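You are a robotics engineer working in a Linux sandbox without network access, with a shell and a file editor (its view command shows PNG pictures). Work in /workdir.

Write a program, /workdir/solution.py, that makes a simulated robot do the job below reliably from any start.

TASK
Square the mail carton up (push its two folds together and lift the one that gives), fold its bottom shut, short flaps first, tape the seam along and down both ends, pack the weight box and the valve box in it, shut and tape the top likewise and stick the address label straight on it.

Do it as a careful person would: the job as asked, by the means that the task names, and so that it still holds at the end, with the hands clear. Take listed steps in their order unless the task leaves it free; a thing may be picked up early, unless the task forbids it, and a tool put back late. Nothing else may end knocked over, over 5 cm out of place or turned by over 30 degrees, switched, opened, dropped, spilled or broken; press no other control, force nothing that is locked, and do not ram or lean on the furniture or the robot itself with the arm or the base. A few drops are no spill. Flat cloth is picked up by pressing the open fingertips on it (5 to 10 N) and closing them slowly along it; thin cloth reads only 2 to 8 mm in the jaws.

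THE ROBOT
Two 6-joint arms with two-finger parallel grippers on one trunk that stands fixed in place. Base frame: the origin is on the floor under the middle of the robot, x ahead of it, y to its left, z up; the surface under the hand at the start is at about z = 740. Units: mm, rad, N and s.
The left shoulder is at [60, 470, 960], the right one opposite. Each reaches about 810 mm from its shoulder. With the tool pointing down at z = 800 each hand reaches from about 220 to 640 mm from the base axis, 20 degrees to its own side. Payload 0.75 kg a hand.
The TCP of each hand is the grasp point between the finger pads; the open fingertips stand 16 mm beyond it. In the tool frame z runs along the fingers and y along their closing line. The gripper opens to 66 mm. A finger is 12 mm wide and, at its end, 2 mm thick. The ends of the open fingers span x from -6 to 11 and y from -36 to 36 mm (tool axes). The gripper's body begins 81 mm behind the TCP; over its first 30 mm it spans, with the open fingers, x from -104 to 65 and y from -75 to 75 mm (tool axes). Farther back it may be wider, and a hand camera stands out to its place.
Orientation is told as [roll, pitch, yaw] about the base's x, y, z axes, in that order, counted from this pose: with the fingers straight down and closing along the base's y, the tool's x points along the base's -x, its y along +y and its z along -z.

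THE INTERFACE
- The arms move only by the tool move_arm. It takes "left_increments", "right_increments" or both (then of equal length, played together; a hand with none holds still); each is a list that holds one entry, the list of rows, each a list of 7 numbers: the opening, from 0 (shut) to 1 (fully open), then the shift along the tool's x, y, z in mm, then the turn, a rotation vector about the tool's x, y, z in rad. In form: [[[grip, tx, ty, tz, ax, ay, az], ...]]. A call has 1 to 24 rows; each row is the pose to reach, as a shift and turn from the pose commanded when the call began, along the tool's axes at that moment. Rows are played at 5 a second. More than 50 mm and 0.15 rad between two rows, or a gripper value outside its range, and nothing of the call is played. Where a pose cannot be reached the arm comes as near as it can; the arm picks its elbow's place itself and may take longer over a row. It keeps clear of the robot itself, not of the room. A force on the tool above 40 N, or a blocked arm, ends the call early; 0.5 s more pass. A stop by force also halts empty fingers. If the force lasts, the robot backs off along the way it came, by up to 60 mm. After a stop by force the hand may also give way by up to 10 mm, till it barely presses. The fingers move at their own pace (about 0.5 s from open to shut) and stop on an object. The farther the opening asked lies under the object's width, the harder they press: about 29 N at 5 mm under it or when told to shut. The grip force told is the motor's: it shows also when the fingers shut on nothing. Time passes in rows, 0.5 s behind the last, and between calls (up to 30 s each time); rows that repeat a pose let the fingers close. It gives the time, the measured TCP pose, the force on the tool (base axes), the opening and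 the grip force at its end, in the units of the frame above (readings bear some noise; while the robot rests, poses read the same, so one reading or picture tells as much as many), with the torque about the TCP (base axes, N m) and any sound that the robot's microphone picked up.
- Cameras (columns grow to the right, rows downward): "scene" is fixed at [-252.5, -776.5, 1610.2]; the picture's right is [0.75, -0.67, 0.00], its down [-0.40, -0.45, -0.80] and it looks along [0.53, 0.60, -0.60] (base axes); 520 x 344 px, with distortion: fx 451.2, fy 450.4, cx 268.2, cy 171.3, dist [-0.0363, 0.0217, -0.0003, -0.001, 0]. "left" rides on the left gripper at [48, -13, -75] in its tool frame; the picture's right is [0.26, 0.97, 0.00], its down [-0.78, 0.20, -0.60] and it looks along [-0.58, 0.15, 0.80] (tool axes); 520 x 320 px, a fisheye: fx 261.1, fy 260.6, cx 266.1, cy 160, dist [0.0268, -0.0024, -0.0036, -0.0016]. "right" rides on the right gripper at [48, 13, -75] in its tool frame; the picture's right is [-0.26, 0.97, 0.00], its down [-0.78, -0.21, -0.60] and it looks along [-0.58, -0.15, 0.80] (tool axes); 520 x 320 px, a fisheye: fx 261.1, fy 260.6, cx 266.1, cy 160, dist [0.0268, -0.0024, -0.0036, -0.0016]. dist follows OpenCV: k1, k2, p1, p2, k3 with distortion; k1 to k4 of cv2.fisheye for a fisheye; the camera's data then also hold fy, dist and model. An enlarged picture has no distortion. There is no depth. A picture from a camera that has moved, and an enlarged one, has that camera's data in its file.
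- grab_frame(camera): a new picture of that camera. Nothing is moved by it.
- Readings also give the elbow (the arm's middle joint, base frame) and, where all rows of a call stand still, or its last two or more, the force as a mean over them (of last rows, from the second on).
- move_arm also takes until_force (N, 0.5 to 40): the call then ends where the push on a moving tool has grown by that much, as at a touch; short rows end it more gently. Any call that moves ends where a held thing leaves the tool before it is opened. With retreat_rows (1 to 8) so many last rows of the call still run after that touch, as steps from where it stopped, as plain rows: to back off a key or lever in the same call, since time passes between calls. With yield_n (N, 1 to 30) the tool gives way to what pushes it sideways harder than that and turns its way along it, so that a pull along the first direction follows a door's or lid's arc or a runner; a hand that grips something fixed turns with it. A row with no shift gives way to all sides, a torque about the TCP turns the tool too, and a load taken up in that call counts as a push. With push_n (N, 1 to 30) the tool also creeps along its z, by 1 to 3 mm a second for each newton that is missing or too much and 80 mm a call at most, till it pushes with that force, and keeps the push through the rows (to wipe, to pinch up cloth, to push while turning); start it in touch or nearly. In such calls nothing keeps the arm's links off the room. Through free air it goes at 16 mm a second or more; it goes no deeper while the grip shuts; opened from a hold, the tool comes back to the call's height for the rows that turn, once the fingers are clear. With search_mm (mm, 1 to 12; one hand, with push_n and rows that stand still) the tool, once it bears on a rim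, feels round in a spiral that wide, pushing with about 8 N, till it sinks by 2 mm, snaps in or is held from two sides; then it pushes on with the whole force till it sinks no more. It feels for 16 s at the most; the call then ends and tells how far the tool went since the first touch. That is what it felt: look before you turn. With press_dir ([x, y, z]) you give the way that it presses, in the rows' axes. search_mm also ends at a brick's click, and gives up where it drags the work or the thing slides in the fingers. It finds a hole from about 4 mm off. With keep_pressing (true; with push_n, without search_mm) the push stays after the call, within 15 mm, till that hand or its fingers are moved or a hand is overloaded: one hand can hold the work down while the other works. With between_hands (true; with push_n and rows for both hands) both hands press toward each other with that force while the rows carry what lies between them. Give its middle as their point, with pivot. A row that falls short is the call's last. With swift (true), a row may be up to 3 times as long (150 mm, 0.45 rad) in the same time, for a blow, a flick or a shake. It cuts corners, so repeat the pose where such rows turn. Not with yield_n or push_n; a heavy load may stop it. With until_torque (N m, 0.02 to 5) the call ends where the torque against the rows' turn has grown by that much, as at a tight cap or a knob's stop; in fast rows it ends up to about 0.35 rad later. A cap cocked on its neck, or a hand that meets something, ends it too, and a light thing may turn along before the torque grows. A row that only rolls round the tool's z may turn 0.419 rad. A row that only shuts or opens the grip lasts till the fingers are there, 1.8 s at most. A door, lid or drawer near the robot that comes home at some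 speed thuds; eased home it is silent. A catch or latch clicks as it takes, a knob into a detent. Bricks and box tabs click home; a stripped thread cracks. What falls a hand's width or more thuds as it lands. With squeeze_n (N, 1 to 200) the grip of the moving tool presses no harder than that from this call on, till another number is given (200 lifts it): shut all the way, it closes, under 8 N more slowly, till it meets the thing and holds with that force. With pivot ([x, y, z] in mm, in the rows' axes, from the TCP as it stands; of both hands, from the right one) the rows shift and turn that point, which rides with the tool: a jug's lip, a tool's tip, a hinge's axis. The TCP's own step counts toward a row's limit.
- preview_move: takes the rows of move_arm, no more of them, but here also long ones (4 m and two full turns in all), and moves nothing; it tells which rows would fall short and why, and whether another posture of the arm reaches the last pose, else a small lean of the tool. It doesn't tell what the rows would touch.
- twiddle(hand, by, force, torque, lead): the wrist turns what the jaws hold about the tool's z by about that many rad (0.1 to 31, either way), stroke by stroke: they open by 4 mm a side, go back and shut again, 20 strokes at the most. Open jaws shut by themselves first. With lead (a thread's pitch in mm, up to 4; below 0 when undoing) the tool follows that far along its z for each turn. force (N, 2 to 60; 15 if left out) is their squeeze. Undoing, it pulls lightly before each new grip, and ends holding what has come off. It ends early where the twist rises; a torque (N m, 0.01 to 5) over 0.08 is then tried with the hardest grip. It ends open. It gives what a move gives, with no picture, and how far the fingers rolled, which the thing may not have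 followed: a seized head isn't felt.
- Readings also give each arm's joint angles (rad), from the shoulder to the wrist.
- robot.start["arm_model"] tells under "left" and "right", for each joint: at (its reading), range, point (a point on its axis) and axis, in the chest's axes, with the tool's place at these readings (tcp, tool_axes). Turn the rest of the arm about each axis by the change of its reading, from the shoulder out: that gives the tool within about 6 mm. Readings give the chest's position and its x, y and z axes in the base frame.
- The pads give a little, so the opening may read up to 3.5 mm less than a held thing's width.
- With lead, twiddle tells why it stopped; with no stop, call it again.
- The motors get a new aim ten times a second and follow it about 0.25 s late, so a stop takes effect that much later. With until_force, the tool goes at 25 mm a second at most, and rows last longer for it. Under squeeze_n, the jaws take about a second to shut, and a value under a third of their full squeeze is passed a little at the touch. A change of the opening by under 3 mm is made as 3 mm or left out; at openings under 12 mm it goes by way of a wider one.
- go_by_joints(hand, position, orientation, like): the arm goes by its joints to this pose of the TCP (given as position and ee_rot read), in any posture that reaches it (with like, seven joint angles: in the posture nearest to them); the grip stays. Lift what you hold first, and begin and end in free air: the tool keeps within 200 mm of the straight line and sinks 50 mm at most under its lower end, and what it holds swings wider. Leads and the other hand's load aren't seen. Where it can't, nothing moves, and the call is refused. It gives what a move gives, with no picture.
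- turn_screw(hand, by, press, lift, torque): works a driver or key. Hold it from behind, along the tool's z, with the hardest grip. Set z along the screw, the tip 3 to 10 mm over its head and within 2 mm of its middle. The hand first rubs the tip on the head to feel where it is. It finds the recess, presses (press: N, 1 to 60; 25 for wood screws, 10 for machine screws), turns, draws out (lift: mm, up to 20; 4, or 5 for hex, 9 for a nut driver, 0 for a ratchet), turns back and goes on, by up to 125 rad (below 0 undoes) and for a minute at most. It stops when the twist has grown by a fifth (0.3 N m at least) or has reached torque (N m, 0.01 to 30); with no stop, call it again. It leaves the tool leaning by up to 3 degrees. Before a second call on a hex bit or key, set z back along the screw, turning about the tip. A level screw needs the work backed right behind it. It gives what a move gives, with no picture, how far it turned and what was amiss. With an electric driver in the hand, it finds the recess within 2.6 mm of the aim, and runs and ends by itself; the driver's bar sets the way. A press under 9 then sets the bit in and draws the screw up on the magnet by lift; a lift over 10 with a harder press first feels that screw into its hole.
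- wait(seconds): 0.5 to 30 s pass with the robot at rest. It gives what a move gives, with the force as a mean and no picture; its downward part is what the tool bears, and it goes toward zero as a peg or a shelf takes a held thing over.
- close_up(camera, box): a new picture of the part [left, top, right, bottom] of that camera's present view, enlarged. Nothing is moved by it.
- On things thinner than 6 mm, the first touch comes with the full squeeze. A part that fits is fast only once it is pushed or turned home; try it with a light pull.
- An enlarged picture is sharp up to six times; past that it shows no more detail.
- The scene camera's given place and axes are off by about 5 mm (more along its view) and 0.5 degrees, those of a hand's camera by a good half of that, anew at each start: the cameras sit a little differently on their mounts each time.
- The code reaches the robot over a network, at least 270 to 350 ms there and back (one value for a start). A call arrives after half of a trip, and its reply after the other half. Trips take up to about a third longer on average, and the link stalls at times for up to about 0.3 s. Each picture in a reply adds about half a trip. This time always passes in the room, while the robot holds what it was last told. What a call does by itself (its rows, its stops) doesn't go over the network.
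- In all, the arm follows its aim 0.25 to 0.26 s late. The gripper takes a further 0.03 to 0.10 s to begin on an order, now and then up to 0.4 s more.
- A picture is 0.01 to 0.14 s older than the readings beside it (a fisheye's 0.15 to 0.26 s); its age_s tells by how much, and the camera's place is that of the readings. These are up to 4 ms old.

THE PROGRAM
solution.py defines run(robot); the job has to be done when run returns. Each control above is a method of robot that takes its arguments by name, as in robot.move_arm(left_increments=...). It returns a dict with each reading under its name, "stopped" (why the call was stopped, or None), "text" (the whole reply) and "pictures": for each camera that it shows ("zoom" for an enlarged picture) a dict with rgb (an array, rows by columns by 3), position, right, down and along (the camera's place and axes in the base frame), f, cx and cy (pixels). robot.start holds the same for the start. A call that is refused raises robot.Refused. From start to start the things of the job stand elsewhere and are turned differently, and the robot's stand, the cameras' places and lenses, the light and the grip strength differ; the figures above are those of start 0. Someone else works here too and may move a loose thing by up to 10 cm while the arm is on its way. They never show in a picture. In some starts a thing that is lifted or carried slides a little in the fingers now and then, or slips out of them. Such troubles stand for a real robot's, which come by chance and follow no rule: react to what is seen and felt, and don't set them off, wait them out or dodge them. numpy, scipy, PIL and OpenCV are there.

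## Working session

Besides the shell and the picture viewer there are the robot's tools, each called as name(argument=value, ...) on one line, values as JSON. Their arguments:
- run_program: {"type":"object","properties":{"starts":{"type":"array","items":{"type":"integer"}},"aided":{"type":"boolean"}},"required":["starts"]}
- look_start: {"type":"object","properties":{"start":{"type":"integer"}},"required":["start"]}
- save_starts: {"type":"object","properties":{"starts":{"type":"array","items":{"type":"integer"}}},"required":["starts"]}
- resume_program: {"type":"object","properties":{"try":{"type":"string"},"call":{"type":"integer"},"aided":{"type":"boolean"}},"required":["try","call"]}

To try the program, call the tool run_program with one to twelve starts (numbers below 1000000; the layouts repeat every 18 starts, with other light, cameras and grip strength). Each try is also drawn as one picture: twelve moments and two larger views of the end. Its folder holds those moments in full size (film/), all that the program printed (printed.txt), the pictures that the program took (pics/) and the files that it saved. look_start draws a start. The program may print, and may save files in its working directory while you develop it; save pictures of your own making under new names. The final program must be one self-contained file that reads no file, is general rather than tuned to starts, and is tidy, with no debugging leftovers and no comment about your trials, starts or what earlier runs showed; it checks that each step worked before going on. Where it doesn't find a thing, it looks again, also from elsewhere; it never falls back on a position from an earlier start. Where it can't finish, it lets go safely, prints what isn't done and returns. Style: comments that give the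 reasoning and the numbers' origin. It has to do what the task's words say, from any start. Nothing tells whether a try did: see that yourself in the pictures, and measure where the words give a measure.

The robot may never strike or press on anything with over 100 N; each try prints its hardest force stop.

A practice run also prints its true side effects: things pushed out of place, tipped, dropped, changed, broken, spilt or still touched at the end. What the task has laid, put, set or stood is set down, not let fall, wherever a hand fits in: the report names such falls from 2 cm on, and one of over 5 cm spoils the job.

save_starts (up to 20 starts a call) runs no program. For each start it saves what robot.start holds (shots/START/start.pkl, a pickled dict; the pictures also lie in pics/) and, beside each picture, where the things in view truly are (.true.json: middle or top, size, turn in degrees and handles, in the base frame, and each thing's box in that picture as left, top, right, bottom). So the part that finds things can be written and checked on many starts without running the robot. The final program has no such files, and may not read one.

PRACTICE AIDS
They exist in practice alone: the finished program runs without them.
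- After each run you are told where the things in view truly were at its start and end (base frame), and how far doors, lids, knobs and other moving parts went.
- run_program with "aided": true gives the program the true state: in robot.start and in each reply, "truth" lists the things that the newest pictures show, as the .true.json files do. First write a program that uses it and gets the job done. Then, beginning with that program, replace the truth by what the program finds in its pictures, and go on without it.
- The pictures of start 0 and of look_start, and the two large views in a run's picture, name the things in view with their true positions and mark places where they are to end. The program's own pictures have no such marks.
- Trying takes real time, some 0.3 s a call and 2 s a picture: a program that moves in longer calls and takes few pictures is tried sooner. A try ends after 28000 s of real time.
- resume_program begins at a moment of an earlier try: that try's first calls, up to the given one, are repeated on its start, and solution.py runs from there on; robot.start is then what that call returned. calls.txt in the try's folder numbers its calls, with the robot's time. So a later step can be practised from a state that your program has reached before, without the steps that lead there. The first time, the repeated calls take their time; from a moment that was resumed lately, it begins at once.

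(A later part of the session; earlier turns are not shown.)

```bash
cd /workdir && cat src/7_job.py
```

```text
# ---------------------------------------------------------------------------- the job

# Only along a narrow band does the left arm reach the flaps and the right one the far end wall.
BAND = vec(405, -205, np.radians(27))
STATIONS = [vec(x, y, np.radians(yaw)) for x, y, yaw in product(range(370, 451, 10), range(-235, -140, 7),
                                                                range(16, 35, 3))]
SQUEEZE = 14      # N on a box, which is light card


def apart(a, b):
    return np.linalg.norm(a[:2] - b[:2]) + 200 * abs(a[2] - b[2])


def only(path, *legs):
    return {leg: path[leg] for leg in legs}


class Job(Looker):
    def __init__(self, robot):
        super().__init__(robot)
        self.home = None          # where the tape gun was first taken from
        self.packed = []

    def follow(self, path, *legs, **options):
        for leg in legs:
            self.move(path[leg], **options)

    def arrived(self, within, what, *names):
        for name in names or SIDE:
            check(np.linalg.norm(self.arms[name].p - self.arms[name].aim.p) < within, what)

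    def rest(self, *names):
        for name in names or SIDE:
            self.travel(name, REST[name], 1)

    def lies_free(self, body, *but):
        """The room round a thing put down as `body`; it may not reach over the table's edge."""
        points = cloud(body)
        return min(self.clearance(points, self.obstacles(*but)), on_plan(self.table, points).min() + AMPLE)

    # ------------------------------------------------------------------------ the boxes

    def take_box(self, name, hand_name, plan):
        """Takes a box by the first legs of the path plan(x), and gives that path."""
        arm, path = self.arms[hand_name], plan(self.x[name])
        self.approach(path)
        self.follow(path, 'near')
        self.settle(hand_name)
        path = plan(self.glance(name, hand_name))
        self.mark(hand_name)
        self.follow(path, 'near', 'grip', step=6)
        self.arrived(9, f'a finger landed on the {name}', hand_name)
        self.move({hand_name: arm.aim._replace(grip=0)}, hold=6, squeeze_n=SQUEEZE)
        self.loads[hand_name] = (cloud(self.things.pop(name)) - arm.p) @ arm.R
        self.follow(path, 'lift', step=6)
        self.holds(name, hand_name)
        return path

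    def holds(self, name, hand_name):
        check(abs(self.arms[hand_name].gap - BOXES[name][1][1] + 2) < 5, f'the {name} is not in the hand')

    def set_down(self, name, hand_name, path):
        self.holds(name, hand_name)
        self.follow(path, 'down', step=4)
        self.trail = {}
        del self.loads[hand_name]
        self.move({hand_name: self.arms[hand_name].aim._replace(grip=1)}, hold=2)
        self.follow(path, 'off')

    def route(self, name, goals, cost):
        """The best way for the left hand to take a box to one of the goals: plan(x), goal and room."""
        x, obstacles = self.x[name], self.obstacles(name)

        def way(grasp, floor=-np.inf):
            room = self.judge([only(carrying(name, x, x, grasp), 'above', 'grip')], obstacles, floor)
            aim = box_aim(name, x, grasp._replace(lean=0), TABLE, 0)
            load = (cloud(box(name, x)) - aim.p) @ aim.R
            # A box that is held off its middle hangs down, so it can only be drawn along the table.
            ways = product(goals, (0, -40, 50, 100, 150), (10, 55, 100) if abs(grasp.shift) < 20 else (10,))
            return best(ways, lambda w, floor: self.judge([carrying(name, x, w[0], grasp, *w[1:])], obstacles, floor, load),
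                        lambda w: cost(w[0]) + abs(w[1]) / 60 + w[2] / 12, floor, min(room, 12))

        grasps = [Grasp(*g) for g in product((0, 15, -15, 30, -30, 45, -45), (0.15, 0.4, -0.15, -0.4), (0, np.pi),
                                             (0, 0.25, -0.25, 0.45, -0.45))]
        grasp, room = best(grasps, lambda grasp, floor: way(grasp, floor)[1],
                           lambda g: 0.1 * abs(g.shift) + 5 * abs(g.pitch - 0.15) + 16 * abs(g.lean), ample=12)
        goal, back, up = way(grasp)[0]
        return partial(carrying, name, goal=goal, grasp=grasp, back=back, up=up), goal, room

    def carry(self, name, plan, goal, room):
        check(room > -5, f'there is no way to take the {name}')
        path = self.take_box(name, 'left', plan)
        self.follow(path, 'carry', step=14, twist=0.08)
        self.set_down(name, 'left', path)
        self.place(name, goal)

    def clear_boxes(self):
        """The boxes lie where the left hand has to work, so they are put beyond the feeder."""
        left = max(self.x['label'][1] + 110, 200)
        places = [vec(x, left + y, yaw) for x, y, yaw in product((300, 365, 430), range(20, 250, 45), (0, np.pi / 2))]
        while waiting := [name for name in BOXES if self.x[name][1] < left]:
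            routes = {}
            for name in waiting:
                if self.tries:
                    self.look(name, 'left')
                free = [p for p in places if self.lies_free(box(name, p), name) >= AMPLE
                        and distance(cloud(box(name, p)), self.obstacles(name)) > 55]
                # The first box goes farthest, which leaves the way open for the second.
                routes[name] = self.route(name, free, lambda p: (abs(p[0] - 340) + p[1] * (3 - 2 * len(waiting))) / 40)
            name = max(waiting, key=lambda name: min(routes[name][2], 8) - self.x[name][0] / 100)
            self.carry(name, *routes[name])

    def pack(self, name):
        """The left hand cannot reach down into the carton, so it hands each box on by way of the table."""
        carton = Place(self.x['carton'], UPRIGHT)
        base = TABLE + CARD + sum(BOXES[other][1][2] for other in self.packed)

        def plan(x):
            return packing(name, x, carton, base)

        def room(x, floor=-np.inf):
            return self.judge([only(plan(x), 'above', 'grip', 'lift')], self.obstacles(name), floor)

        self.rest('right')
        if room(self.look(name, 'left')) < 3:
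            places = [vec(x, y, yaw) for x, y, yaw in product(range(270, 400, 15), range(0, 100, 15), (0, 0.5, 1))]
            rooms = {tuple(p): min(room(p, 0), self.lies_free(box(name, p), name)) for p in places}
            places = sorted(places, key=lambda p: -rooms[tuple(p)])[:20]
            self.carry(name, *self.route(name, places, lambda p: -rooms[tuple(p)]))
        self.rest('left')
        carton = Place(self.look('carton', 'right', stay=('left',)), UPRIGHT)
        path = self.take_box(name, 'right', plan)
        self.follow(path, 'carry')
        self.holds(name, 'right')
        self.settle('right')
        self.follow(path, 'lower', step=12)
        self.settle('right')
        self.set_down(name, 'right', path)
        self.packed.append(name)

    # ------------------------------------------------------------------------ moving the carton

    def work(self, stage, x):
        """The paths that a stage of the job takes with the carton at x."""
        carton = Place(x, UPRIGHT if 'top' in stage else BOTTOM_UP)
        hold = turning(x, x, (int('top' in stage),) * 2)
        if 'short' in stage:
            return [hold, folding_short(carton)] + [spreading(carton)] * ('top' in stage)
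        if 'seal' in stage:
            return [hold, taping(carton, GUN_HELD, 10), folding_long(carton, -25 * ('top' in stage))]
        return [hold]

    def station(self, stage, getting_there, obstacles):
        """Where the stage has the most room."""
        def room(x, floor):
            ends = np.array([Place(x, 0).at(0, y, 0) for y in (-LONG, LONG)])
            value = min(AMPLE, on_plan(self.table, ends).min() - 10)
            return min(value, self.judge(self.work(stage, x) + [getting_there(x)], obstacles, floor)
                       if value > floor else value)

        return best(STATIONS, room, lambda x: apart(x, BAND) / 30)

    def handle(self, plan, goal, height):
        """Moves the carton between both hands along the path plan(x), to stand at the goal."""
        x = self.x['carton']
        path = plan(x)
        room = self.room_for([path], solid(standing(np.r_[goal, np.zeros(4)], height), goal[2]))
        if room(self.things['tape gun'], -np.inf) < min(6, self.judge([path], None)):
            self.take_gun()
            self.lay_gun(self.gun_place(room))
        self.approach(path)
        self.follow(path, 'near')
        self.settle(*SIDE)
        path = plan(self.glance('carton', *SIDE))
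        self.mark(*SIDE)
        self.follow(path, 'near', 'press', step=5)
        for leg, step in (('lift', 8), ('turn', 16), ('down', 6)):
            span = np.linalg.norm(self.left.point() - self.right.point())
            check(abs(span - 2 * END) < 9, 'the carton is not between the hands')
            self.follow(path, leg, step=step)
        self.trail = {}
        folds = x[4:] if height == self.height else np.zeros(3)
        self.height = height
        self.place('carton', np.r_[goal, 0, folds])
        self.follow(path, 'off', step=10)

    def bring(self, stage):
        """Looks at the carton and, if the stage is short of room there, shifts it to a better place."""
        x, obstacles = self.look('carton', *SIDE), self.obstacles('carton', 'tape gun')
        room = self.judge(self.work(stage, x), obstacles)
        if room < 10:
            turned = (int(self.height == UPRIGHT),) * 2
            goal, better = self.station(stage, lambda goal: only(turning(x, goal, turned), 'turn'), obstacles)
            if better > room + 4:
                self.handle(lambda x: turning(x, goal, turned), goal, self.height)
                x = self.look('carton', *SIDE)
        return Place(x, self.height)

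    def squaring_room(self, x, shift, lean, obstacles, floor):
        """The room to square the carton up at x and to take it between the hands afterwards."""
        after = vec(*Place(x, 0).at(0, -shift, 0)[:2], x[2], np.pi / 2)
        paths = [squaring(x, shift, lean), only(standing_up(after, after), 'above', 'near', 'lift')]
        room = min(self.clearance(cloud(solid(lying(pose), x[2])), obstacles) for pose in (x, after))
        return min(room, self.judge(paths, obstacles, floor)) if room > floor else room

    def lay_out(self):
        """Drags the flat carton, if need be, to where both hands have room at its folds."""
        x = self.look('carton', *SIDE) if self.tries else self.x['carton']
        fixed, bulk = self.obstacles('carton', 'tape gun'), self.things['tape gun']

        def room(option, floor, obstacles=fixed):
            goal, shift, lean, near = option
            ends = np.array([Place(goal, 0).at(0, y, 0) for y in (140, -310)])
            value = min(on_plan(self.table, ends).min() - 30, self.squaring_room(goal, shift, lean, obstacles, floor))
            if goal is not x and value > floor:
                passing = self.clearance(cloud(solid(flat((x + goal) / 2), (x + goal)[2] / 2)), obstacles)
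                value = min(value, passing + 6, self.judge([dragging(x, goal, near)], obstacles, floor - 10) + 10)
            if obstacles is fixed and value > max(floor, 10):     # the gun can be set aside, at a price
                value = min(value, max(10, room(option, 10, bulk)))
            return value

        goals = [vec(*p, x[3]) for p in product(range(350, 460, 25), range(-200, 0, 22), np.arange(-1, 4) * 0.12)]
        options = [*product([x], (20, 60, 100), (0.3, 0.4), [0]), *product(goals, (20, 60), (0.3, 0.4), (0, 70, 105))]
        option, free = best(options, room, lambda o: (o[0] is not x) * 5 + o[3] / 100 + 20 * o[2] + apart(o[0], x) / 60)
        goal, shift, lean, near = option
        if room(option, 0, bulk) < min(8, free - 2):
            self.take_gun()
            self.lay_gun(self.gun_place(lambda bulk, floor: room(option, floor, bulk)))
        if goal is not x:
            path = dragging(x, goal, near)
            self.approach(path)
            self.follow(path, 'near')
            self.settle(*SIDE)
            path = dragging(self.glance('carton', *SIDE), goal, near)
            self.follow(path, 'near', 'press', 'drag', step=8, twist=0.03)
            self.place('carton', goal)
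            self.follow(path, 'off')
            x = self.look('carton', *SIDE)
            check(self.squaring_room(x, shift, lean, self.obstacles('carton'), 0) > 3, 'the carton did not slide along')

    def square_up(self):
        x = self.look('carton', *SIDE) if self.tries else self.x['carton']
        if x[3] > 1.48:
            return
        obstacles = self.obstacles('carton')
        option = best(product(range(0, 121, 20), (0.3, 0.4, 0.5)),
                      lambda o, floor: self.squaring_room(x, *o, obstacles, floor),
                      lambda o: abs(o[0] - 60) / 40 + 20 * o[1])[0]
        path = squaring(x, *option)
        self.approach(path)
        self.follow(path, 'near')
        self.settle(*SIDE)
        x = self.glance('carton', *SIDE)
        # The right fingertip has to meet a fold that is 7 mm thick, so both hands feel for the table.
        floor = (0, 0)
        self.mark(*SIDE)
        if x[3] < 0.12:
            self.follow(squaring(x, *option), 'feel', step=4)
            floor = [self.arms[name].point(FOLD_TIPS[name])[2] - TABLE - low
                     for name, low in zip(SIDE, (12 * np.sin(option[1]), 0.8))]
            check(np.abs(floor).max() < 6, 'the table is not where it should be')
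        path = squaring(x, *option, (12, 14.5, 10)[self.tries % 3], floor)
        self.follow(path, 'near', 'low', step=5)
        self.settle('right', within=1)
        self.follow(path, 'press', step=4)
        for leg, angle in (('lift', 23), ('open', 90)):
            self.follow(path, leg, step=7)
            span = np.linalg.norm(np.subtract(*[self.arms[name].point(FOLD_TIPS[name]) for name in SIDE]))
            a = max(np.radians(angle), x[3])
            check(abs(span - np.hypot(237 + 167 * np.cos(a), 167 * np.sin(a))) < 7 + angle / 9, 'the fold did not give')
        self.trail = {}
        self.place('carton', (*Place(x, 0).at(0, -option[0], 0)[:2], x[2], np.pi / 2))
        self.follow(path, 'pin', step=3)
        self.follow(path, 'leave')
        self.rest('left')
        self.follow(path, 'over', step=10)
        for _ in range(2):        # the creases creep: held this long, they spring back by 44 degrees
            self.wait(24)
        self.follow(path, 'back', 'off', step=10)
        check(self.look('carton', *SIDE)[3] > 1.45, 'the carton did not stay square')

    def stand_up(self):
        x = self.look('carton', *SIDE) if self.tries else self.x['carton']
        goal = self.station('bottom short', lambda goal: only(standing_up(x, goal), 'turn', 'off'),
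                            self.obstacles('carton', 'tape gun'))[0]
        self.handle(lambda x: standing_up(x, goal), goal, BOTTOM_UP)

    def turn_over(self):
        x = self.look('carton', *SIDE)
        goal = self.station('top short', lambda goal: only(turning(x, goal, (0, 1)), 'turn'),
                            self.obstacles('carton', 'tape gun'))[0]
        self.handle(lambda x: turning(x, goal, (0, 1)), goal, UPRIGHT)

    # ------------------------------------------------------------------------ the flaps

    def fold(self, path, what):
        self.approach(path)
        self.follow(path, 'near')
        self.settle(*SIDE)
        self.mark(*SIDE)
        self.follow(path, 'fold', step=7)
        self.arrived(14, f'the {what} flaps did not fold')
        self.trail = {}

    def fold_short(self, end):
        path = folding_short(self.bring(end + ' short'))
        self.fold(path, 'short')
        self.wait(12)             # after this long they spring back no less
        self.follow(path, 'back', 'off', step=12)
        self.place('carton', np.r_[self.x['carton'][:4], 1.6, self.x['carton'][5:]])

    def spread(self):
        path = spreading(self.bring('top short'))
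        self.fold(path, 'long')
        self.wait(4)
        self.follow(path, 'off', step=12)
        self.place('carton', np.r_[self.x['carton'][:5], -0.5, -0.5])
        check(self.look('carton', *SIDE)[5:].max() < -0.25, 'the long flaps did not stay open')

    # ------------------------------------------------------------------------ the tape

    def take_gun(self):
        x = self.look('tape gun', 'right')
        path = gun_lifting(x)
        self.approach(path)
        self.follow(path, 'near')
        self.settle('right')
        x = self.glance('tape gun', 'right')
        self.home = x if self.home is None else self.home
        path = gun_lifting(x)
        self.mark('right')
        self.follow(path, 'near', 'grip', step=6)
        self.arrived(9, 'a finger landed on the tape gun', 'right')
        self.move({'right': self.right.aim._replace(grip=0)}, hold=6, squeeze_n=SQUEEZE)
        self.holds_gun()
        self.follow(path, 'lift', step=8, twist=0.06)
        self.move({'right': self.right.aim}, hold=4, squeeze_n=200)
        self.holds_gun()
        self.trail = {}
        del self.things['tape gun']
        self.loads['right'] = cloud(moved(GUN_BULK, *gun_in_hand(GUN_HELD)))

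    def holds_gun(self):
        check(17 < self.right.gap < 30, 'the tape gun is not in the hand')

    def lay_gun(self, x):
        """Its nose meets the table first, and it pivots back in the jaws as the hand comes upright."""
        path = gun_lifting(x)
        down = {'down': {'right': path['lift']['right'][::-1] + [path['grip']['right'][0]._replace(grip=0)]}}
        self.approach(down)
        self.follow(down, 'down', step=8, twist=0.06)
        del self.loads['right']
        self.place('tape gun', x)
        self.follow(path, 'grip', hold=3)
        self.follow(path, 'above', step=15)

    def gun_place(self, room_beside):
        """The place nearest to the gun's own that leaves room; room_beside(shape, floor) tells how much."""
        def room(x, floor):
            bulk = gun(x, GUN_BULK)
            value = min(self.lies_free(bulk, 'tape gun') - 6, self.judge([gun_lifting(x)], self.obstacles('tape gun'), floor))
            return min(value, room_beside(bulk, floor)) if value > floor else value

        places = [self.home + (x, y, 0) for x, y in product(range(-100, 61, 20), range(-240, 21, 20))]
        return best(places, room, lambda x: np.linalg.norm(x - self.home) / 25)[0]

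    def room_for(self, paths, body):
        """How much room a shape leaves for the paths and for a body."""
        return lambda bulk, floor: min(distance(cloud(bulk), body) - 6, self.judge(paths, bulk, floor))

    def gun_held(self):
        """How the gun sits in the jaws, from the red of its handle and hub."""
        def model(x):
            origin, axes = gun_in_hand(x)
            return [moved(GUN_RED, self.right.point(origin), self.right.R @ axes)]

        views = [self.view(name) for name in SIDE] + [self.close_up(model(GUN_HELD)[0].middle[1], 130)]
        found = fit(views, model, GUN_HELD, vec(0.15, 12, 1, 6), gates=(24, 16, 10, 6, 4, 3, 3))
        check(found.points > 40 and found.wrong < 0.2, 'the tape gun is not to be seen in the hand')
        return found.x

    def seal(self, end):
        """Folds the long flaps, which the left hand then holds shut, and tapes the seam."""
        carton = self.bring(end + ' seal')
        path = folding_long(carton, np.degrees(self.x['carton'][5:].min()) - 3)
        self.fold(path, 'long')
        self.follow(path, 'apart', 'span', 'off', step=8)
        self.place('carton', np.r_[self.x['carton'][:4], (np.pi / 2,) * 3])
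        carton = Place(self.look('carton', 'right', stay=('left',)), self.height)
        self.take_gun()
        first = 5 if end == 'bottom' else 15      # the top strip begins clear of the bottom one's end
        path = taping(carton, GUN_HELD, first)
        self.approach(path, 'right')
        self.settle('right')
        path = taping(carton, self.gun_held(), first)
        self.follow(path, 'near')
        self.settle('right')
        rips = []
        for legs in ((('touch', 5), ('up', 4)),
                     (('corner', 5), ('start', 8), ('pin', 12), ('along', 10)),
                     (('over', 4), ('press', 5), ('down', 4))):
            self.heard = []
            for leg, step in legs:
                self.follow(path, leg, step=step)
            rips.append(self.heard.count('rip'))
        self.follow(path, 'cut', step=8)
        self.follow(path, 'off')
        x = self.x['carton']
        later = self.work('top seal', x) if end == 'bottom' else []
        self.lay_gun(self.gun_place(self.room_for(later[:1], self.things['carton'])))
        check(min(np.subtract(rips, (2, 8, 2))) >= 0, 'the tape did not take all along')

    def return_gun(self):
        if np.linalg.norm(self.x['tape gun'][:2] - self.home[:2]) > 25:
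            bulk, x = gun(self.home, GUN_BULK), self.look('carton', *SIDE)

            def room(goal, floor):
                body = solid(self.model('carton')(np.r_[goal, x[3:]]), goal[2])
                value = min(AMPLE, distance(cloud(bulk), body) - 10)
                for path, obstacles in ((gun_lifting(self.home), body), (turning(x, goal, (1, 1)), self.obstacles('carton'))):
                    value = min(value, self.judge([path], obstacles, floor)) if value > floor else value
                return value

            if room(x[:3], 0) < 5:
                goal = best(STATIONS, room)[0]
                self.handle(lambda x: turning(x, goal, (1, 1)), goal, UPRIGHT)
                self.rest('left')
            self.take_gun()
            self.lay_gun(self.home)
        x = self.look('tape gun', 'right')
        check(np.linalg.norm(x[:2] - self.home[:2]) < 40 and abs(x[2] - self.home[2]) < 0.4, 'the gun is out of place')

    # ------------------------------------------------------------------------ the label

    def stick_label(self):
        carton = Place(self.look('carton', *SIDE), UPRIGHT)
        self.rest('right')
        x = self.look('label', 'left')

        def room(option, floor):
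            value = self.judge([peeling(x, option[1])], self.obstacles('label'), floor)
            return min(value, self.judge([labelling(carton, *option)], self.obstacles('carton'), floor))

        across, skew = best(product((-42, 42), np.arange(-6, 7) * 0.1), room, lambda o: 15 * abs(o[1]))[0]
        path = peeling(x, skew)
        self.approach(path)
        self.follow(path, 'near', step=15)
        self.settle('left')
        self.follow(path, 'grip', step=5)
        self.move({'left': self.left.aim._replace(grip=0)}, hold=4, squeeze_n=200)
        self.follow(path, 'peel', step=8)
        path = labelling(carton, across, skew)
        self.approach(path, 'left')
        self.settle('left')
        self.outlook('right', self.left.point(), 260)
        self.view('right'); self.view('left'); self.close_up(self.left.point(), 120)
        self.follow(path, 'lay', step=5)
        self.approach(path, 'right')
        self.follow(path, 'press', step=10)
        self.follow(path, 'half', step=6)
        self.follow(path, 'open', hold=2)
        self.follow(path, 'out', 'wipe', step=7)
        self.follow(path, 'off')
        self.look('carton', *SIDE)

    # ------------------------------------------------------------------------ the whole

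    def steps(self):
        return [('find the things', self.survey),
                ('put the boxes aside', self.clear_boxes),
                ('lay the carton out', self.lay_out),
                ('square the carton up', self.square_up),
                ('stand it on end', self.stand_up),
                ('fold the short bottom flaps', partial(self.fold_short, 'bottom')),
                ('shut and tape the bottom', partial(self.seal, 'bottom')),
                ('turn it upright', self.turn_over),
                ('spread the top flaps', self.spread),
                *[('pack the ' + name, partial(self.pack, name)) for name in BOXES],
                ('fold the short top flaps', partial(self.fold_short, 'top')),
                ('shut and tape the top', partial(self.seal, 'top')),
                ('stick the label on', self.stick_label),
                ('put the tape gun back', self.return_gun),
                ('take the hands away', self.rest)]

    def back_out(self, name):
        """Takes a hand back along its fingers, and up, until it is clear."""
        arm = self.arms[name]
        aims = [Aim(arm.p + far * unit(up * UP - arm.R[:, 2]), arm.R, arm.grip)
                for far, up in product((10, 50, 110, 190), (0.4, 1.5))]
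        obstacles, load = self.obstacles(), self.loads.get(name)
        aim, room = best(aims, lambda aim, floor: self.rehearse(name, [aim], obstacles, load, floor)[0],
                         lambda aim: np.linalg.norm(aim.p - arm.p) / 30)
        self.move({name: aim}, step=12)

    def recover(self):
        """Puts down what is held and brings both hands to rest."""
        self.retrace()
        for name in SIDE:
            if 'tape gun' in self.things or name == 'left':
                self.loads.pop(name, None)
        for name in ('right', 'left'):
            self.back_out(name)
        if 'right' in self.loads:
            self.lay_gun(self.x['tape gun'])
        for name in self.x:
            if name not in self.packed:
                self.place(name, self.x[name])
        self.rest()

    def attempt(self, step):
        for self.tries in range(4):
            try:
                return step()
            except (Trouble, self.robot.Refused) as trouble:
                last = trouble
                print(f'Trouble: {trouble}.')
                self.recover()
        raise last


def run(robot):
    job = Job(robot)
    steps = job.steps()
    for done, (_, step) in enumerate(steps):
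        try:
            job.attempt(step)
        except (Trouble, robot.Refused):
            print('Not done:', ', '.join(name for name, _ in steps[done:]) + '.')
            return
```

```bash
cd /workdir && cat src/4_paths.py
```

```text
# ---------------------------------------------------------------------------- the paths
# A path is a dict of legs, in order; a leg gives each hand that takes part a list of aims.
# Angles of the carton and its flaps are in degrees.

class Place:
    """An upright frame at a pose x on the table and at a height."""

    def __init__(self, x, z):
        self.p, self.R, self.yaw = vec(x[0], x[1], z), rz(x[2]), x[2]

    def at(self, *point):
        return self.p + self.R @ point

    def local(self, p):
        return self.R.T @ (p - self.p)

    def aim(self, point, R, grip, push=ZERO, tip=TIP):
        """The aim that brings `tip`, a point of the hand, to a point; all given in this frame."""
        return Aim(self.at(*(point - R @ tip)), self.R @ R, grip, self.R @ push)


def side_on(side, lean):
    """Fingers down and closing along x, the hand leaning out along y, its housing turned in."""
    return rx(-side * lean) @ rz(-side * np.pi / 2) @ DOWN


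def both(aim, *rows, **options):
    """A leg in which each hand does the same on its own side."""
    return {name: [aim(side, *row, **options) for row in rows] for name, side in SIDE.items()}


def dragging(x, goal, near):
    """Slides the flat carton to the goal under both hands' fingertips, `near` mm off its middle."""
    def at(t, up=0, force=0):
        carton = Place(x[:3] + (goal[:3] - x[:3]) * t, TABLE)
        return both(lambda side: carton.aim(vec(-near, side * 100, 10 + up), side_on(side, 0.26), 0.6, -force * UP), ())

    return {'above': at(0, 110), 'near': at(0, 14), 'press': chained(at(0), at(0, force=9)),
            'drag': chained(*[at(t, force=9) for t in (0.25, 0.5, 0.75, 1)]), 'off': chained(at(1), at(1, 110))}


FOLD_TIPS = {'left': vec(-6, 0, 16), 'right': vec(2, -33, 16)}     # fingertip edges in the folds


def squaring(x, shift, lean, height=12, floor=(0, 0)):
    """Opens the flat carton and overbends it, so that it springs back to square.

    The card's hinges lie at its inner faces, so each fold ends in a notch. A fingertip sits in
    each, the right one `height` over the table, and they press with about 20 N by an overlap
    of 14 mm each. The right fold is the one that gives: it is lifted along its arc round the
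    front wall, which the left hand lets slide to the right by `shift`, away from the feeder.
    `floor` is how far from its nominal height each hand has felt the table.
    """
    c = Place(x, TABLE)
    fold, start = 116 - shift, np.degrees(x[3]) * (x[3] > 0.12)

    def left(y, z, lean=lean):
        return c.aim(vec(0, y, z + floor[0]), side_on(1, lean), 0.6, tip=FOLD_TIPS['left'])

    def right(y, z):
        return c.aim(vec(0, y, z + floor[1]), rx(0.3) @ DOWN, 1, tip=FOLD_TIPS['right'])

    def notch(angle, press, fold=fold, up=0):
        a, radius = np.radians(angle), 168 - press
        return right(fold - 237.5 - radius * np.cos(a), max(height, 6 + radius * np.sin(a)) + up)

    def opening(*angles):
        leg = {'left': [], 'right': []}
        for angle in np.maximum(angles, start):
            part = np.clip((angle - max(start, 20)) / 70, 0, 1)
            overlap = np.interp(angle, (8, 30, 60, 90), (14, 10, 5, 2))
            slant = np.interp(angle, (20, 90), (lean, 0.85))      # keeps the housing off the rising wall
            y = 116 - shift * part
            leg['left'].append(left(y - overlap, max(2, 12 * np.sin(slant) - 0.5), slant))
            leg['right'].append(notch(angle, np.interp(angle, (20, 40, 90), (0, 6, 10)), y + overlap))
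        return leg

    slant = np.interp(start, (20, 90), (lean, 0.85))
    return {'above': {'left': [left(136, 130, slant)], 'right': [notch(start, -16, 116, 118)]},
            'near': {'left': [left(136, 20, slant)], 'right': [notch(start, -16, 116, 8)]},
            'feel': {'left': [left(136, -5, slant)], 'right': [notch(start, -16, 116, -20 * (start == 0))]},
            'low': {'left': [left(128, 2, slant)], 'right': [notch(start, -8, 116)]},
            'press': opening(0),
            'lift': opening(8, 16, 23),
            'open': opening(30, 40, 50, 60, 70, 80, 90),
            'pin': {'right': [notch(95, 14, fold + 2)]},
            'leave': {'left': [left(fold + 40, 14, 0.85), left(fold + 50, 100, 0.7)]},
            'over': {'right': [notch(a, np.interp(a, (105, 134), (12, 4))) for a in (100, 106, 113, 120, 127, 134)]},
            'back': {'right': [notch(a, 3) for a in (130, 120, 110, 100, 90)]},
            'off': {'right': [notch(90, -12, fold - 8), notch(90, -70, fold - 50)]}}


def clamp(p, R, gap, rolls, force=0, tilt=0):
    """Both hands' fingertips flat on the end walls of a carton with axes R, in line with p.

    Fingertips slip on card unless they lie flat, or tilt by 0.3 at most towards their camera.
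    """
    leg = {}
    for (name, side), roll in zip(SIDE.items(), rolls):
        hand_axes = R @ ry(roll - np.pi / 2) @ rx(side * np.pi / 2) @ ry(-tilt)
        tip = TIP + (6 * min(1, 8 * tilt), 0, 0)
        leg[name] = [Aim(p + R[:, 1] * side * (END + gap) - hand_axes @ tip, hand_axes, 0.9, -side * force * R[:, 1])]
    return leg


def chained(*legs):
    return {name: [aim for leg in legs for aim in leg[name]] for name in legs[0]}


CLAMP = 8         # N; 7 N on flat fingertips lift the empty carton


def clamped(at, lift, steps, above):
    """Legs of a move with the carton between the hands; at(t, up, gap, force) runs from t 0 to 1."""
    return {'above': at(0, above, 26, 0),
            'near': at(0, 0, 14, 0),
            'press': chained(at(0, 0, 0, 0), at(0, 0, 0, CLAMP)),
            'lift': at(0, lift(0), 0, CLAMP),
            'turn': chained(*[at(t, lift(t), 0, CLAMP) for t in np.arange(1, steps + 1) / steps]),
            'down': at(1, 0, 0, CLAMP),
            'off': chained(at(1, 0, 0, 0), at(1, 0, 12, 0), at(1, 60, 30, 0))}


def standing_up(x, goal):
    """Takes the lying carton between the hands and stands it, bottom up, at the goal."""
    start, end = lying_middle(x)[0], vec(goal[0], goal[1], BOTTOM_UP)

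    def at(t, up, gap, force):
        R = rz(x[2] + (goal[2] - x[2]) * t) @ ry((t - 1) * np.pi / 2)
        return clamp(start + (end - start) * t + up * UP + R @ (24, 0, 8), R, gap, (-np.pi / 2,) * 2, force)

    return clamped(at, lambda t: 30 + 25 * np.sin(np.pi * t), 12, 90)


def turning(x, goal, turned):
    """Takes the standing carton to the goal; `turned` is how it stands at first and at last.

    That is 0 for bottom up and 1 for upright; in between its open flaps swing past the robot and
    the wrists roll from housing up to housing down. They hold 30 mm from the middle and tilt up
    at the end, which keeps the housings off the table.
    """
    hold, over = 30, turned[1] - turned[0]

    def at(t, up, gap, force):
        a = np.pi * (turned[0] + over * t)
        pose = x[:3] + (goal[:3] - x[:3]) * t
        z = max((RIM - 1 - hold) * np.cos(a), -(FACE + hold) * np.cos(a)) + (WIDE + CARD) * np.sin(a)
        return clamp(vec(pose[0] + 35 * np.sin(a), pose[1], TABLE + z + up), rz(pose[2]) @ ry(a), gap,
                     (np.pi - 0.3, np.pi), force, np.interp(a, (np.pi / 2, np.pi), (0, 0.27)))

    return clamped(at, lambda t: over * (25 + 30 * np.sin(np.pi * t) ** 2), 2 + 18 * over, 50)


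def on_flap(kind, angle, radius, off, force):
    """Outward distance and height of a point on a flap's outer face, and of a push on it."""
    a, out = np.radians(angle), CARD + off
    crease = WIDE if kind == 'long' else LONG
    return (crease - radius * np.sin(a) + out * np.cos(a), DEEP[kind] + radius * np.cos(a) + out * np.sin(a),
            -force * np.cos(a), -force * np.sin(a))


def folding_short(carton):
    """Folds both short flaps at once, so that the pushes cancel and the light carton stays put.

    A flap comes to rest at 0.6 of the angle it was held at, and the long flaps jam on a short
    one that stands under 84 degrees. So they are bent in to 150.
    """
    def aim(side, angle, force=0, off=0, up=0):
        y, z, push_y, push_z = on_flap('short', angle, np.interp(angle, (70, 110, 147), (55, 50, 54)), off, force)
        # Leaning keeps the two housings apart; deep in, the finger has to be steeper than the flap.
        lean = np.interp(angle, (0, 90, 147), (0.75, 0.58, 0.38) if side > 0 else (0.6, 0.5, 0.28))
        return carton.aim(vec(0, side * y, z + up), side_on(side, lean), 0.6, vec(0, side * push_y, push_z))

    return {'above': both(aim, (0,), off=55, up=30),
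            'near': both(aim, (0,), off=22),
            'fold': both(aim, (0, 2), *[(a, 4) for a in (20, 45, 70, 90, 110, 130, 147)]),
            'back': both(aim, (130,), (110,), (80,)),
            'off': both(aim, (45,), off=25, up=60)}


def folding_long(carton, start):
    """Folds both long flaps at once from the angle `start`, each with the inner finger of a hand.

    Then the left hand slides over the seam and holds both. It rocks on the way, so that the outer
    finger passes over the wall's edge and the inner one over the seam.
    """
    def aim(side, angle, radius, y, force=0, off=0, up=0, slide=0, rock=0):
        x, z, push_x, push_z = on_flap('long', angle, radius, off, force)
        z += 4 * np.sin(np.radians(angle)) + 35 * abs(rock)       # the leaning tip's low corner
        lean = np.interp(angle, (30, 90), (1.0, 0.85)) if side > 0 else 0.8      # the left one reaches far
        return carton.aim(vec(side * (x + 35 - slide), y, z + up), ry(rock) @ side_on(side, lean), 1,
                          vec(side * push_x, 0, push_z))

    angles = np.linspace(start, 90, 9)
    return {'above': both(aim, (start, 72, 55), off=22, up=45),
            'near': both(aim, (start, 72, 55), off=22),
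            'fold': both(aim, *[(a, np.interp(a, (20, 60), (72, 62)), 55, 5) for a in angles]),
            'apart': {'right': [aim(-1, 90, 62, -15, 6)]},
            'span': {'left': [aim(1, 90, 62, 55, force, slide=slide, rock=rock) for slide, rock, force in (
                (0, -0.08, 5), (15, -0.08, 5), (15, 0.08, 6), (50, 0.08, 6), (58, 0, 8), (58, 0, 15))]},
            'off': {'right': [aim(-1, 90, 62, -25, up=15), aim(-1, 90, 62, -100, up=90)]}}


def spreading(carton):
    """Bends the long top flaps outwards: a hand with a box needs 3 mm more than lies between them."""
    def aim(side, angle, force=0, off=0, up=0):
        x, z, push_x, push_z = on_flap('long', -angle, 68, -CARD - 3 - off, -force)
        return carton.aim(vec(side * x, 60, z + up), side_on(side, 0.8), 0, vec(side * push_x, 0, push_z))

    return {'above': both(aim, (0,), off=14, up=50),
            'near': both(aim, (0,), off=14),
            'fold': both(aim, *[(a, 3) for a in range(0, 67, 11)]),
            'off': chained(both(aim, (30,), off=10), both(aim, (30,), off=10, up=60))}


# A grasp from above: its shift along the box, and the hand's pitch, turn and sideways lean.
Grasp = namedtuple('Grasp', 'shift pitch turn lean')


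def box_aim(name, x, grasp, base, grip):
    """A hand on a box whose bottom is at `base`."""
    R = rz(grasp.turn) @ rx(grasp.lean) @ ry(-grasp.pitch) @ DOWN
    return Place(x, base).aim(vec(grasp.shift, 0, BOXES[name][1][2] - 3), R, grip, tip=ZERO)


def carrying(name, x, goal, grasp, back=0, up=10):
    """Takes a box from x to the goal with the left hand, drawing it `back` towards the robot first.

    Beside the robot's platform the hand has to lean away; the box aligns itself in the jaws.
    """
    def at(x, up, grip=0, lean=0):
        return box_aim(name, x, grasp._replace(lean=lean), TABLE + up, grip)

    free, goal = x - (back, 0, 0), vec(*goal[:2], x[2] + shortest(goal[2] - x[2]))
    lean = grasp.lean
    legs = {'above': [at(x, 90, 1, lean)], 'near': [at(x, 28 + 25 * abs(lean), 1, lean)], 'grip': [at(x, 0, 1, lean)],
            'lift': [at(x, 8 + 25 * abs(lean), 0, lean)],
            'carry': [at(free, 8 + 25 * abs(lean), 0, lean), at(free, up + 25 * abs(lean), 0, lean), at(goal, up), at(goal, 8)],
            'down': [at(goal, -1)], 'off': [at(goal, -1, 1), at(goal, 90, 1)]}
    return {leg: {'left': aims} for leg, aims in legs.items()}


PACK_GRASP = Grasp(0, 0.15, 0, 0)       # pitched, so that the housing clears the spread flap
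OVER_FLAPS = UPRIGHT + RIM + 10


def packing(name, x, carton, base):
    """Takes a box from x and sets it down across the carton's middle.

    The boxes are stacked there because the short flaps' edges swing to 34 mm from the middle.
    """
    x = vec(*x[:2], carton.yaw + shortest(x[2] - carton.yaw))
    inside = (*carton.at(-4, 0, 0)[:2], carton.yaw)
    beside = (*(0.25 * x[:2] + 0.75 * carton.at(0, END + 75, 0)[:2]), carton.yaw)

    def at(x, base, grip=0):
        return box_aim(name, x, PACK_GRASP, base, grip)

    return {'above': {'right': [at(x, TABLE + 70, 1)]},
            'near': {'right': [at(x, TABLE + 28, 1)]},
            'grip': {'right': [at(x, TABLE, 1)]},
            'lift': {'right': [at(x, TABLE + 20)]},
            'carry': {'right': [at(x, TABLE + 60), at(beside, OVER_FLAPS), at(inside, OVER_FLAPS)]},
            'lower': {'right': [at(inside, base + 18)]},
            'down': {'right': [at(inside, base - 1)]},
            'off': {'right': [at(inside, base - 1, 1), at(inside, OVER_FLAPS, 1)]}}


# The gun is too heavy to hold level by friction. It is picked with the hand upright and then let
# pivot in the jaws until its handle rests against the housing; GUN_HELD is how it then sits:
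# the tilt between hand and gun, and the TCP's x, y and z in the gun's frame.
GUN_PICK = vec(0, -42, -17.6, 2)
GUN_HELD = vec(0.87, -52.8, -17.9, -9.8)


def gun_in_hand(held):
    """The gun's origin and axes in the tool frame."""
    R = (ry(-held[0]) @ rx(np.pi)).T
    return -R @ held[1:4], R


def gun_lifting(x):
    def at(up, grip, tilt=0):
        return {'right': [Place(x, GUN_Z + up).aim(GUN_PICK[1:], ry(-tilt) @ rx(np.pi), grip, tip=ZERO)]}

    return {'above': at(110, 0.9), 'near': at(35, 0.9), 'grip': at(0, 0.9),
            'lift': chained(at(25, 0), at(60, 0, 0.25), at(100, 0, 0.5), at(150, 0, 0.75))}


def taping(carton, held, first):
    """Rolls tape up the near end wall from height `first`, along the seam and down the far one.

    Tape is laid only while the roller presses with over 5 N and the gun leans with the face it is
    on; the jaws give about 4 mm under that push. The left hand makes way and pins the carton.
    """
    origin, axes = gun_in_hand(held)
    wall, top = END + ROLLER_R - 4, FACE + ROLLER_R

    def roller(y, z, lean, push_y=0, push_z=0):
        R = rx(-lean) @ np.array([[0, 0, -1], [0, -1, 0], [-1, 0, 0]]) @ axes.T
        return carton.aim(vec(0, y, z), R, 0, vec(0, push_y, push_z + 3), origin + axes @ ROLLER)

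    def pin(up, force=0):
        return carton.aim(vec(70, 70 + up / 3, FACE + 2 + up), ry(0.7) @ side_on(1, 0.7), 0, -force * UP)

    return {'show': {'right': [roller(-240, 15, 0)]},
            'near': {'right': [roller(-160, first, -0.6)]},
            'touch': {'right': [roller(-wall, first, -0.6), roller(-wall, first, -0.6, 10)]},
            'up': {'right': [roller(-wall, 52, -0.6, 10)]},
            'corner': {'right': [roller(-wall - 4, 63, -0.6, 6), roller(-133, 74, -0.6, 2), roller(-118, 72, -0.6),
                                 roller(-116, top, -0.5, 0, -9)]},
            'start': {'right': [roller(-40, top, 0, 0, -9)]},
            'pin': {'left': [carton.aim(vec(0, 55, FACE + 30), side_on(1, 0.85), 1), pin(25), pin(0), pin(0, 14)]},
            'along': {'right': [roller(112, top, 0.75, 0, -9)]},
            'over': {'right': [roller(123, top, 0.82, 0, -6), roller(134, 61, 0.88, 0, -2), roller(138, 48, 0.9)]},
            'press': {'right': [roller(wall, 48, 0.9, -10)]},
            'down': {'right': [roller(wall, -5, 0.9, -10)]},
            'cut': {'right': [roller(wall + 4, -5, 0.75, -7), roller(138.5, -5, 0.62, -7), roller(155, 0, 0.6),
                              roller(155, 40, 0.4), roller(150, 110, 0.2)]},
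            'off': {'left': [pin(0), pin(60)], 'right': [roller(100, 130, 0), roller(-150, 130, 0)]}}


PINCH = 19        # mm of the label's free end that the jaws take


def label_aim(edge, point, pitch, skew, grip):
    """The left hand with its fingertips at a point in the frame of the label's free edge."""
    return edge.aim(vec(*point), ry(pitch) @ rz(skew) @ rx(-np.pi / 2) @ ry(np.pi / 2), grip)


def peeling(x, skew):
    """Pinches the label's free end, the hand turned by `skew`, and draws it off back and up."""
    edge = Place((*Place(x, 0).at(-LABEL_HALF[0], 0, 0)[:2], x[2]), LABEL_Z)

    def at(grip, *points):
        return {'left': [label_aim(edge, (a, a * np.tan(skew) * (a < -30), z), 0.3, skew, grip) for a, z in points]}

    return {'above': at(0.4, (-40, 60)), 'near': at(0.4, (-20, 2)), 'grip': at(0.4, (PINCH, -3)),
            'peel': at(0, (16, 5), (10, 15), (0, 30), (-20, 60), (-25, 130))}


def labelling(carton, across, skew):
    """Lays the label lengthwise on the flap at `across`, its drooping far end first.

    The right hand presses that end on, the left one lets go and the right one wipes the rest down.
    """
    far = -57
    edge = Place((*carton.at(across, far, 0)[:2], carton.yaw - np.pi / 2), carton.p[2] + FACE + 7)

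    def left(grip, *points):
        return [label_aim(edge, (-y, 0, z), 0.45, skew, grip) for y, z in points]

    def right(y, up, force=0):
        return carton.aim(vec(across, far + y, FACE + up), side_on(-1, 0.5), 0.5, -force * UP)

    return {'above': {'left': left(0, (70, 110))},
            'lay': {'left': left(0, (70, 62), (78, 50), (88, 30), (93, 12))},
            'come': {'right': [right(19, 80)]},
            'press': {'right': [right(19, 15), right(19, 0), right(19, 0, 8)]},
            'half': {'left': left(0, (93, 3)), 'right': [right(57, 0, 8)]},
            'open': {'left': left(0.2, (93, 8))},
            'out': {'left': left(0.2, (130, 22), (200, 90))},
            'wipe': {'right': [right(104, 0, 8)]},
            'off': {'right': [right(104, 0), right(104, 60), right(-60, 120)]}}
```

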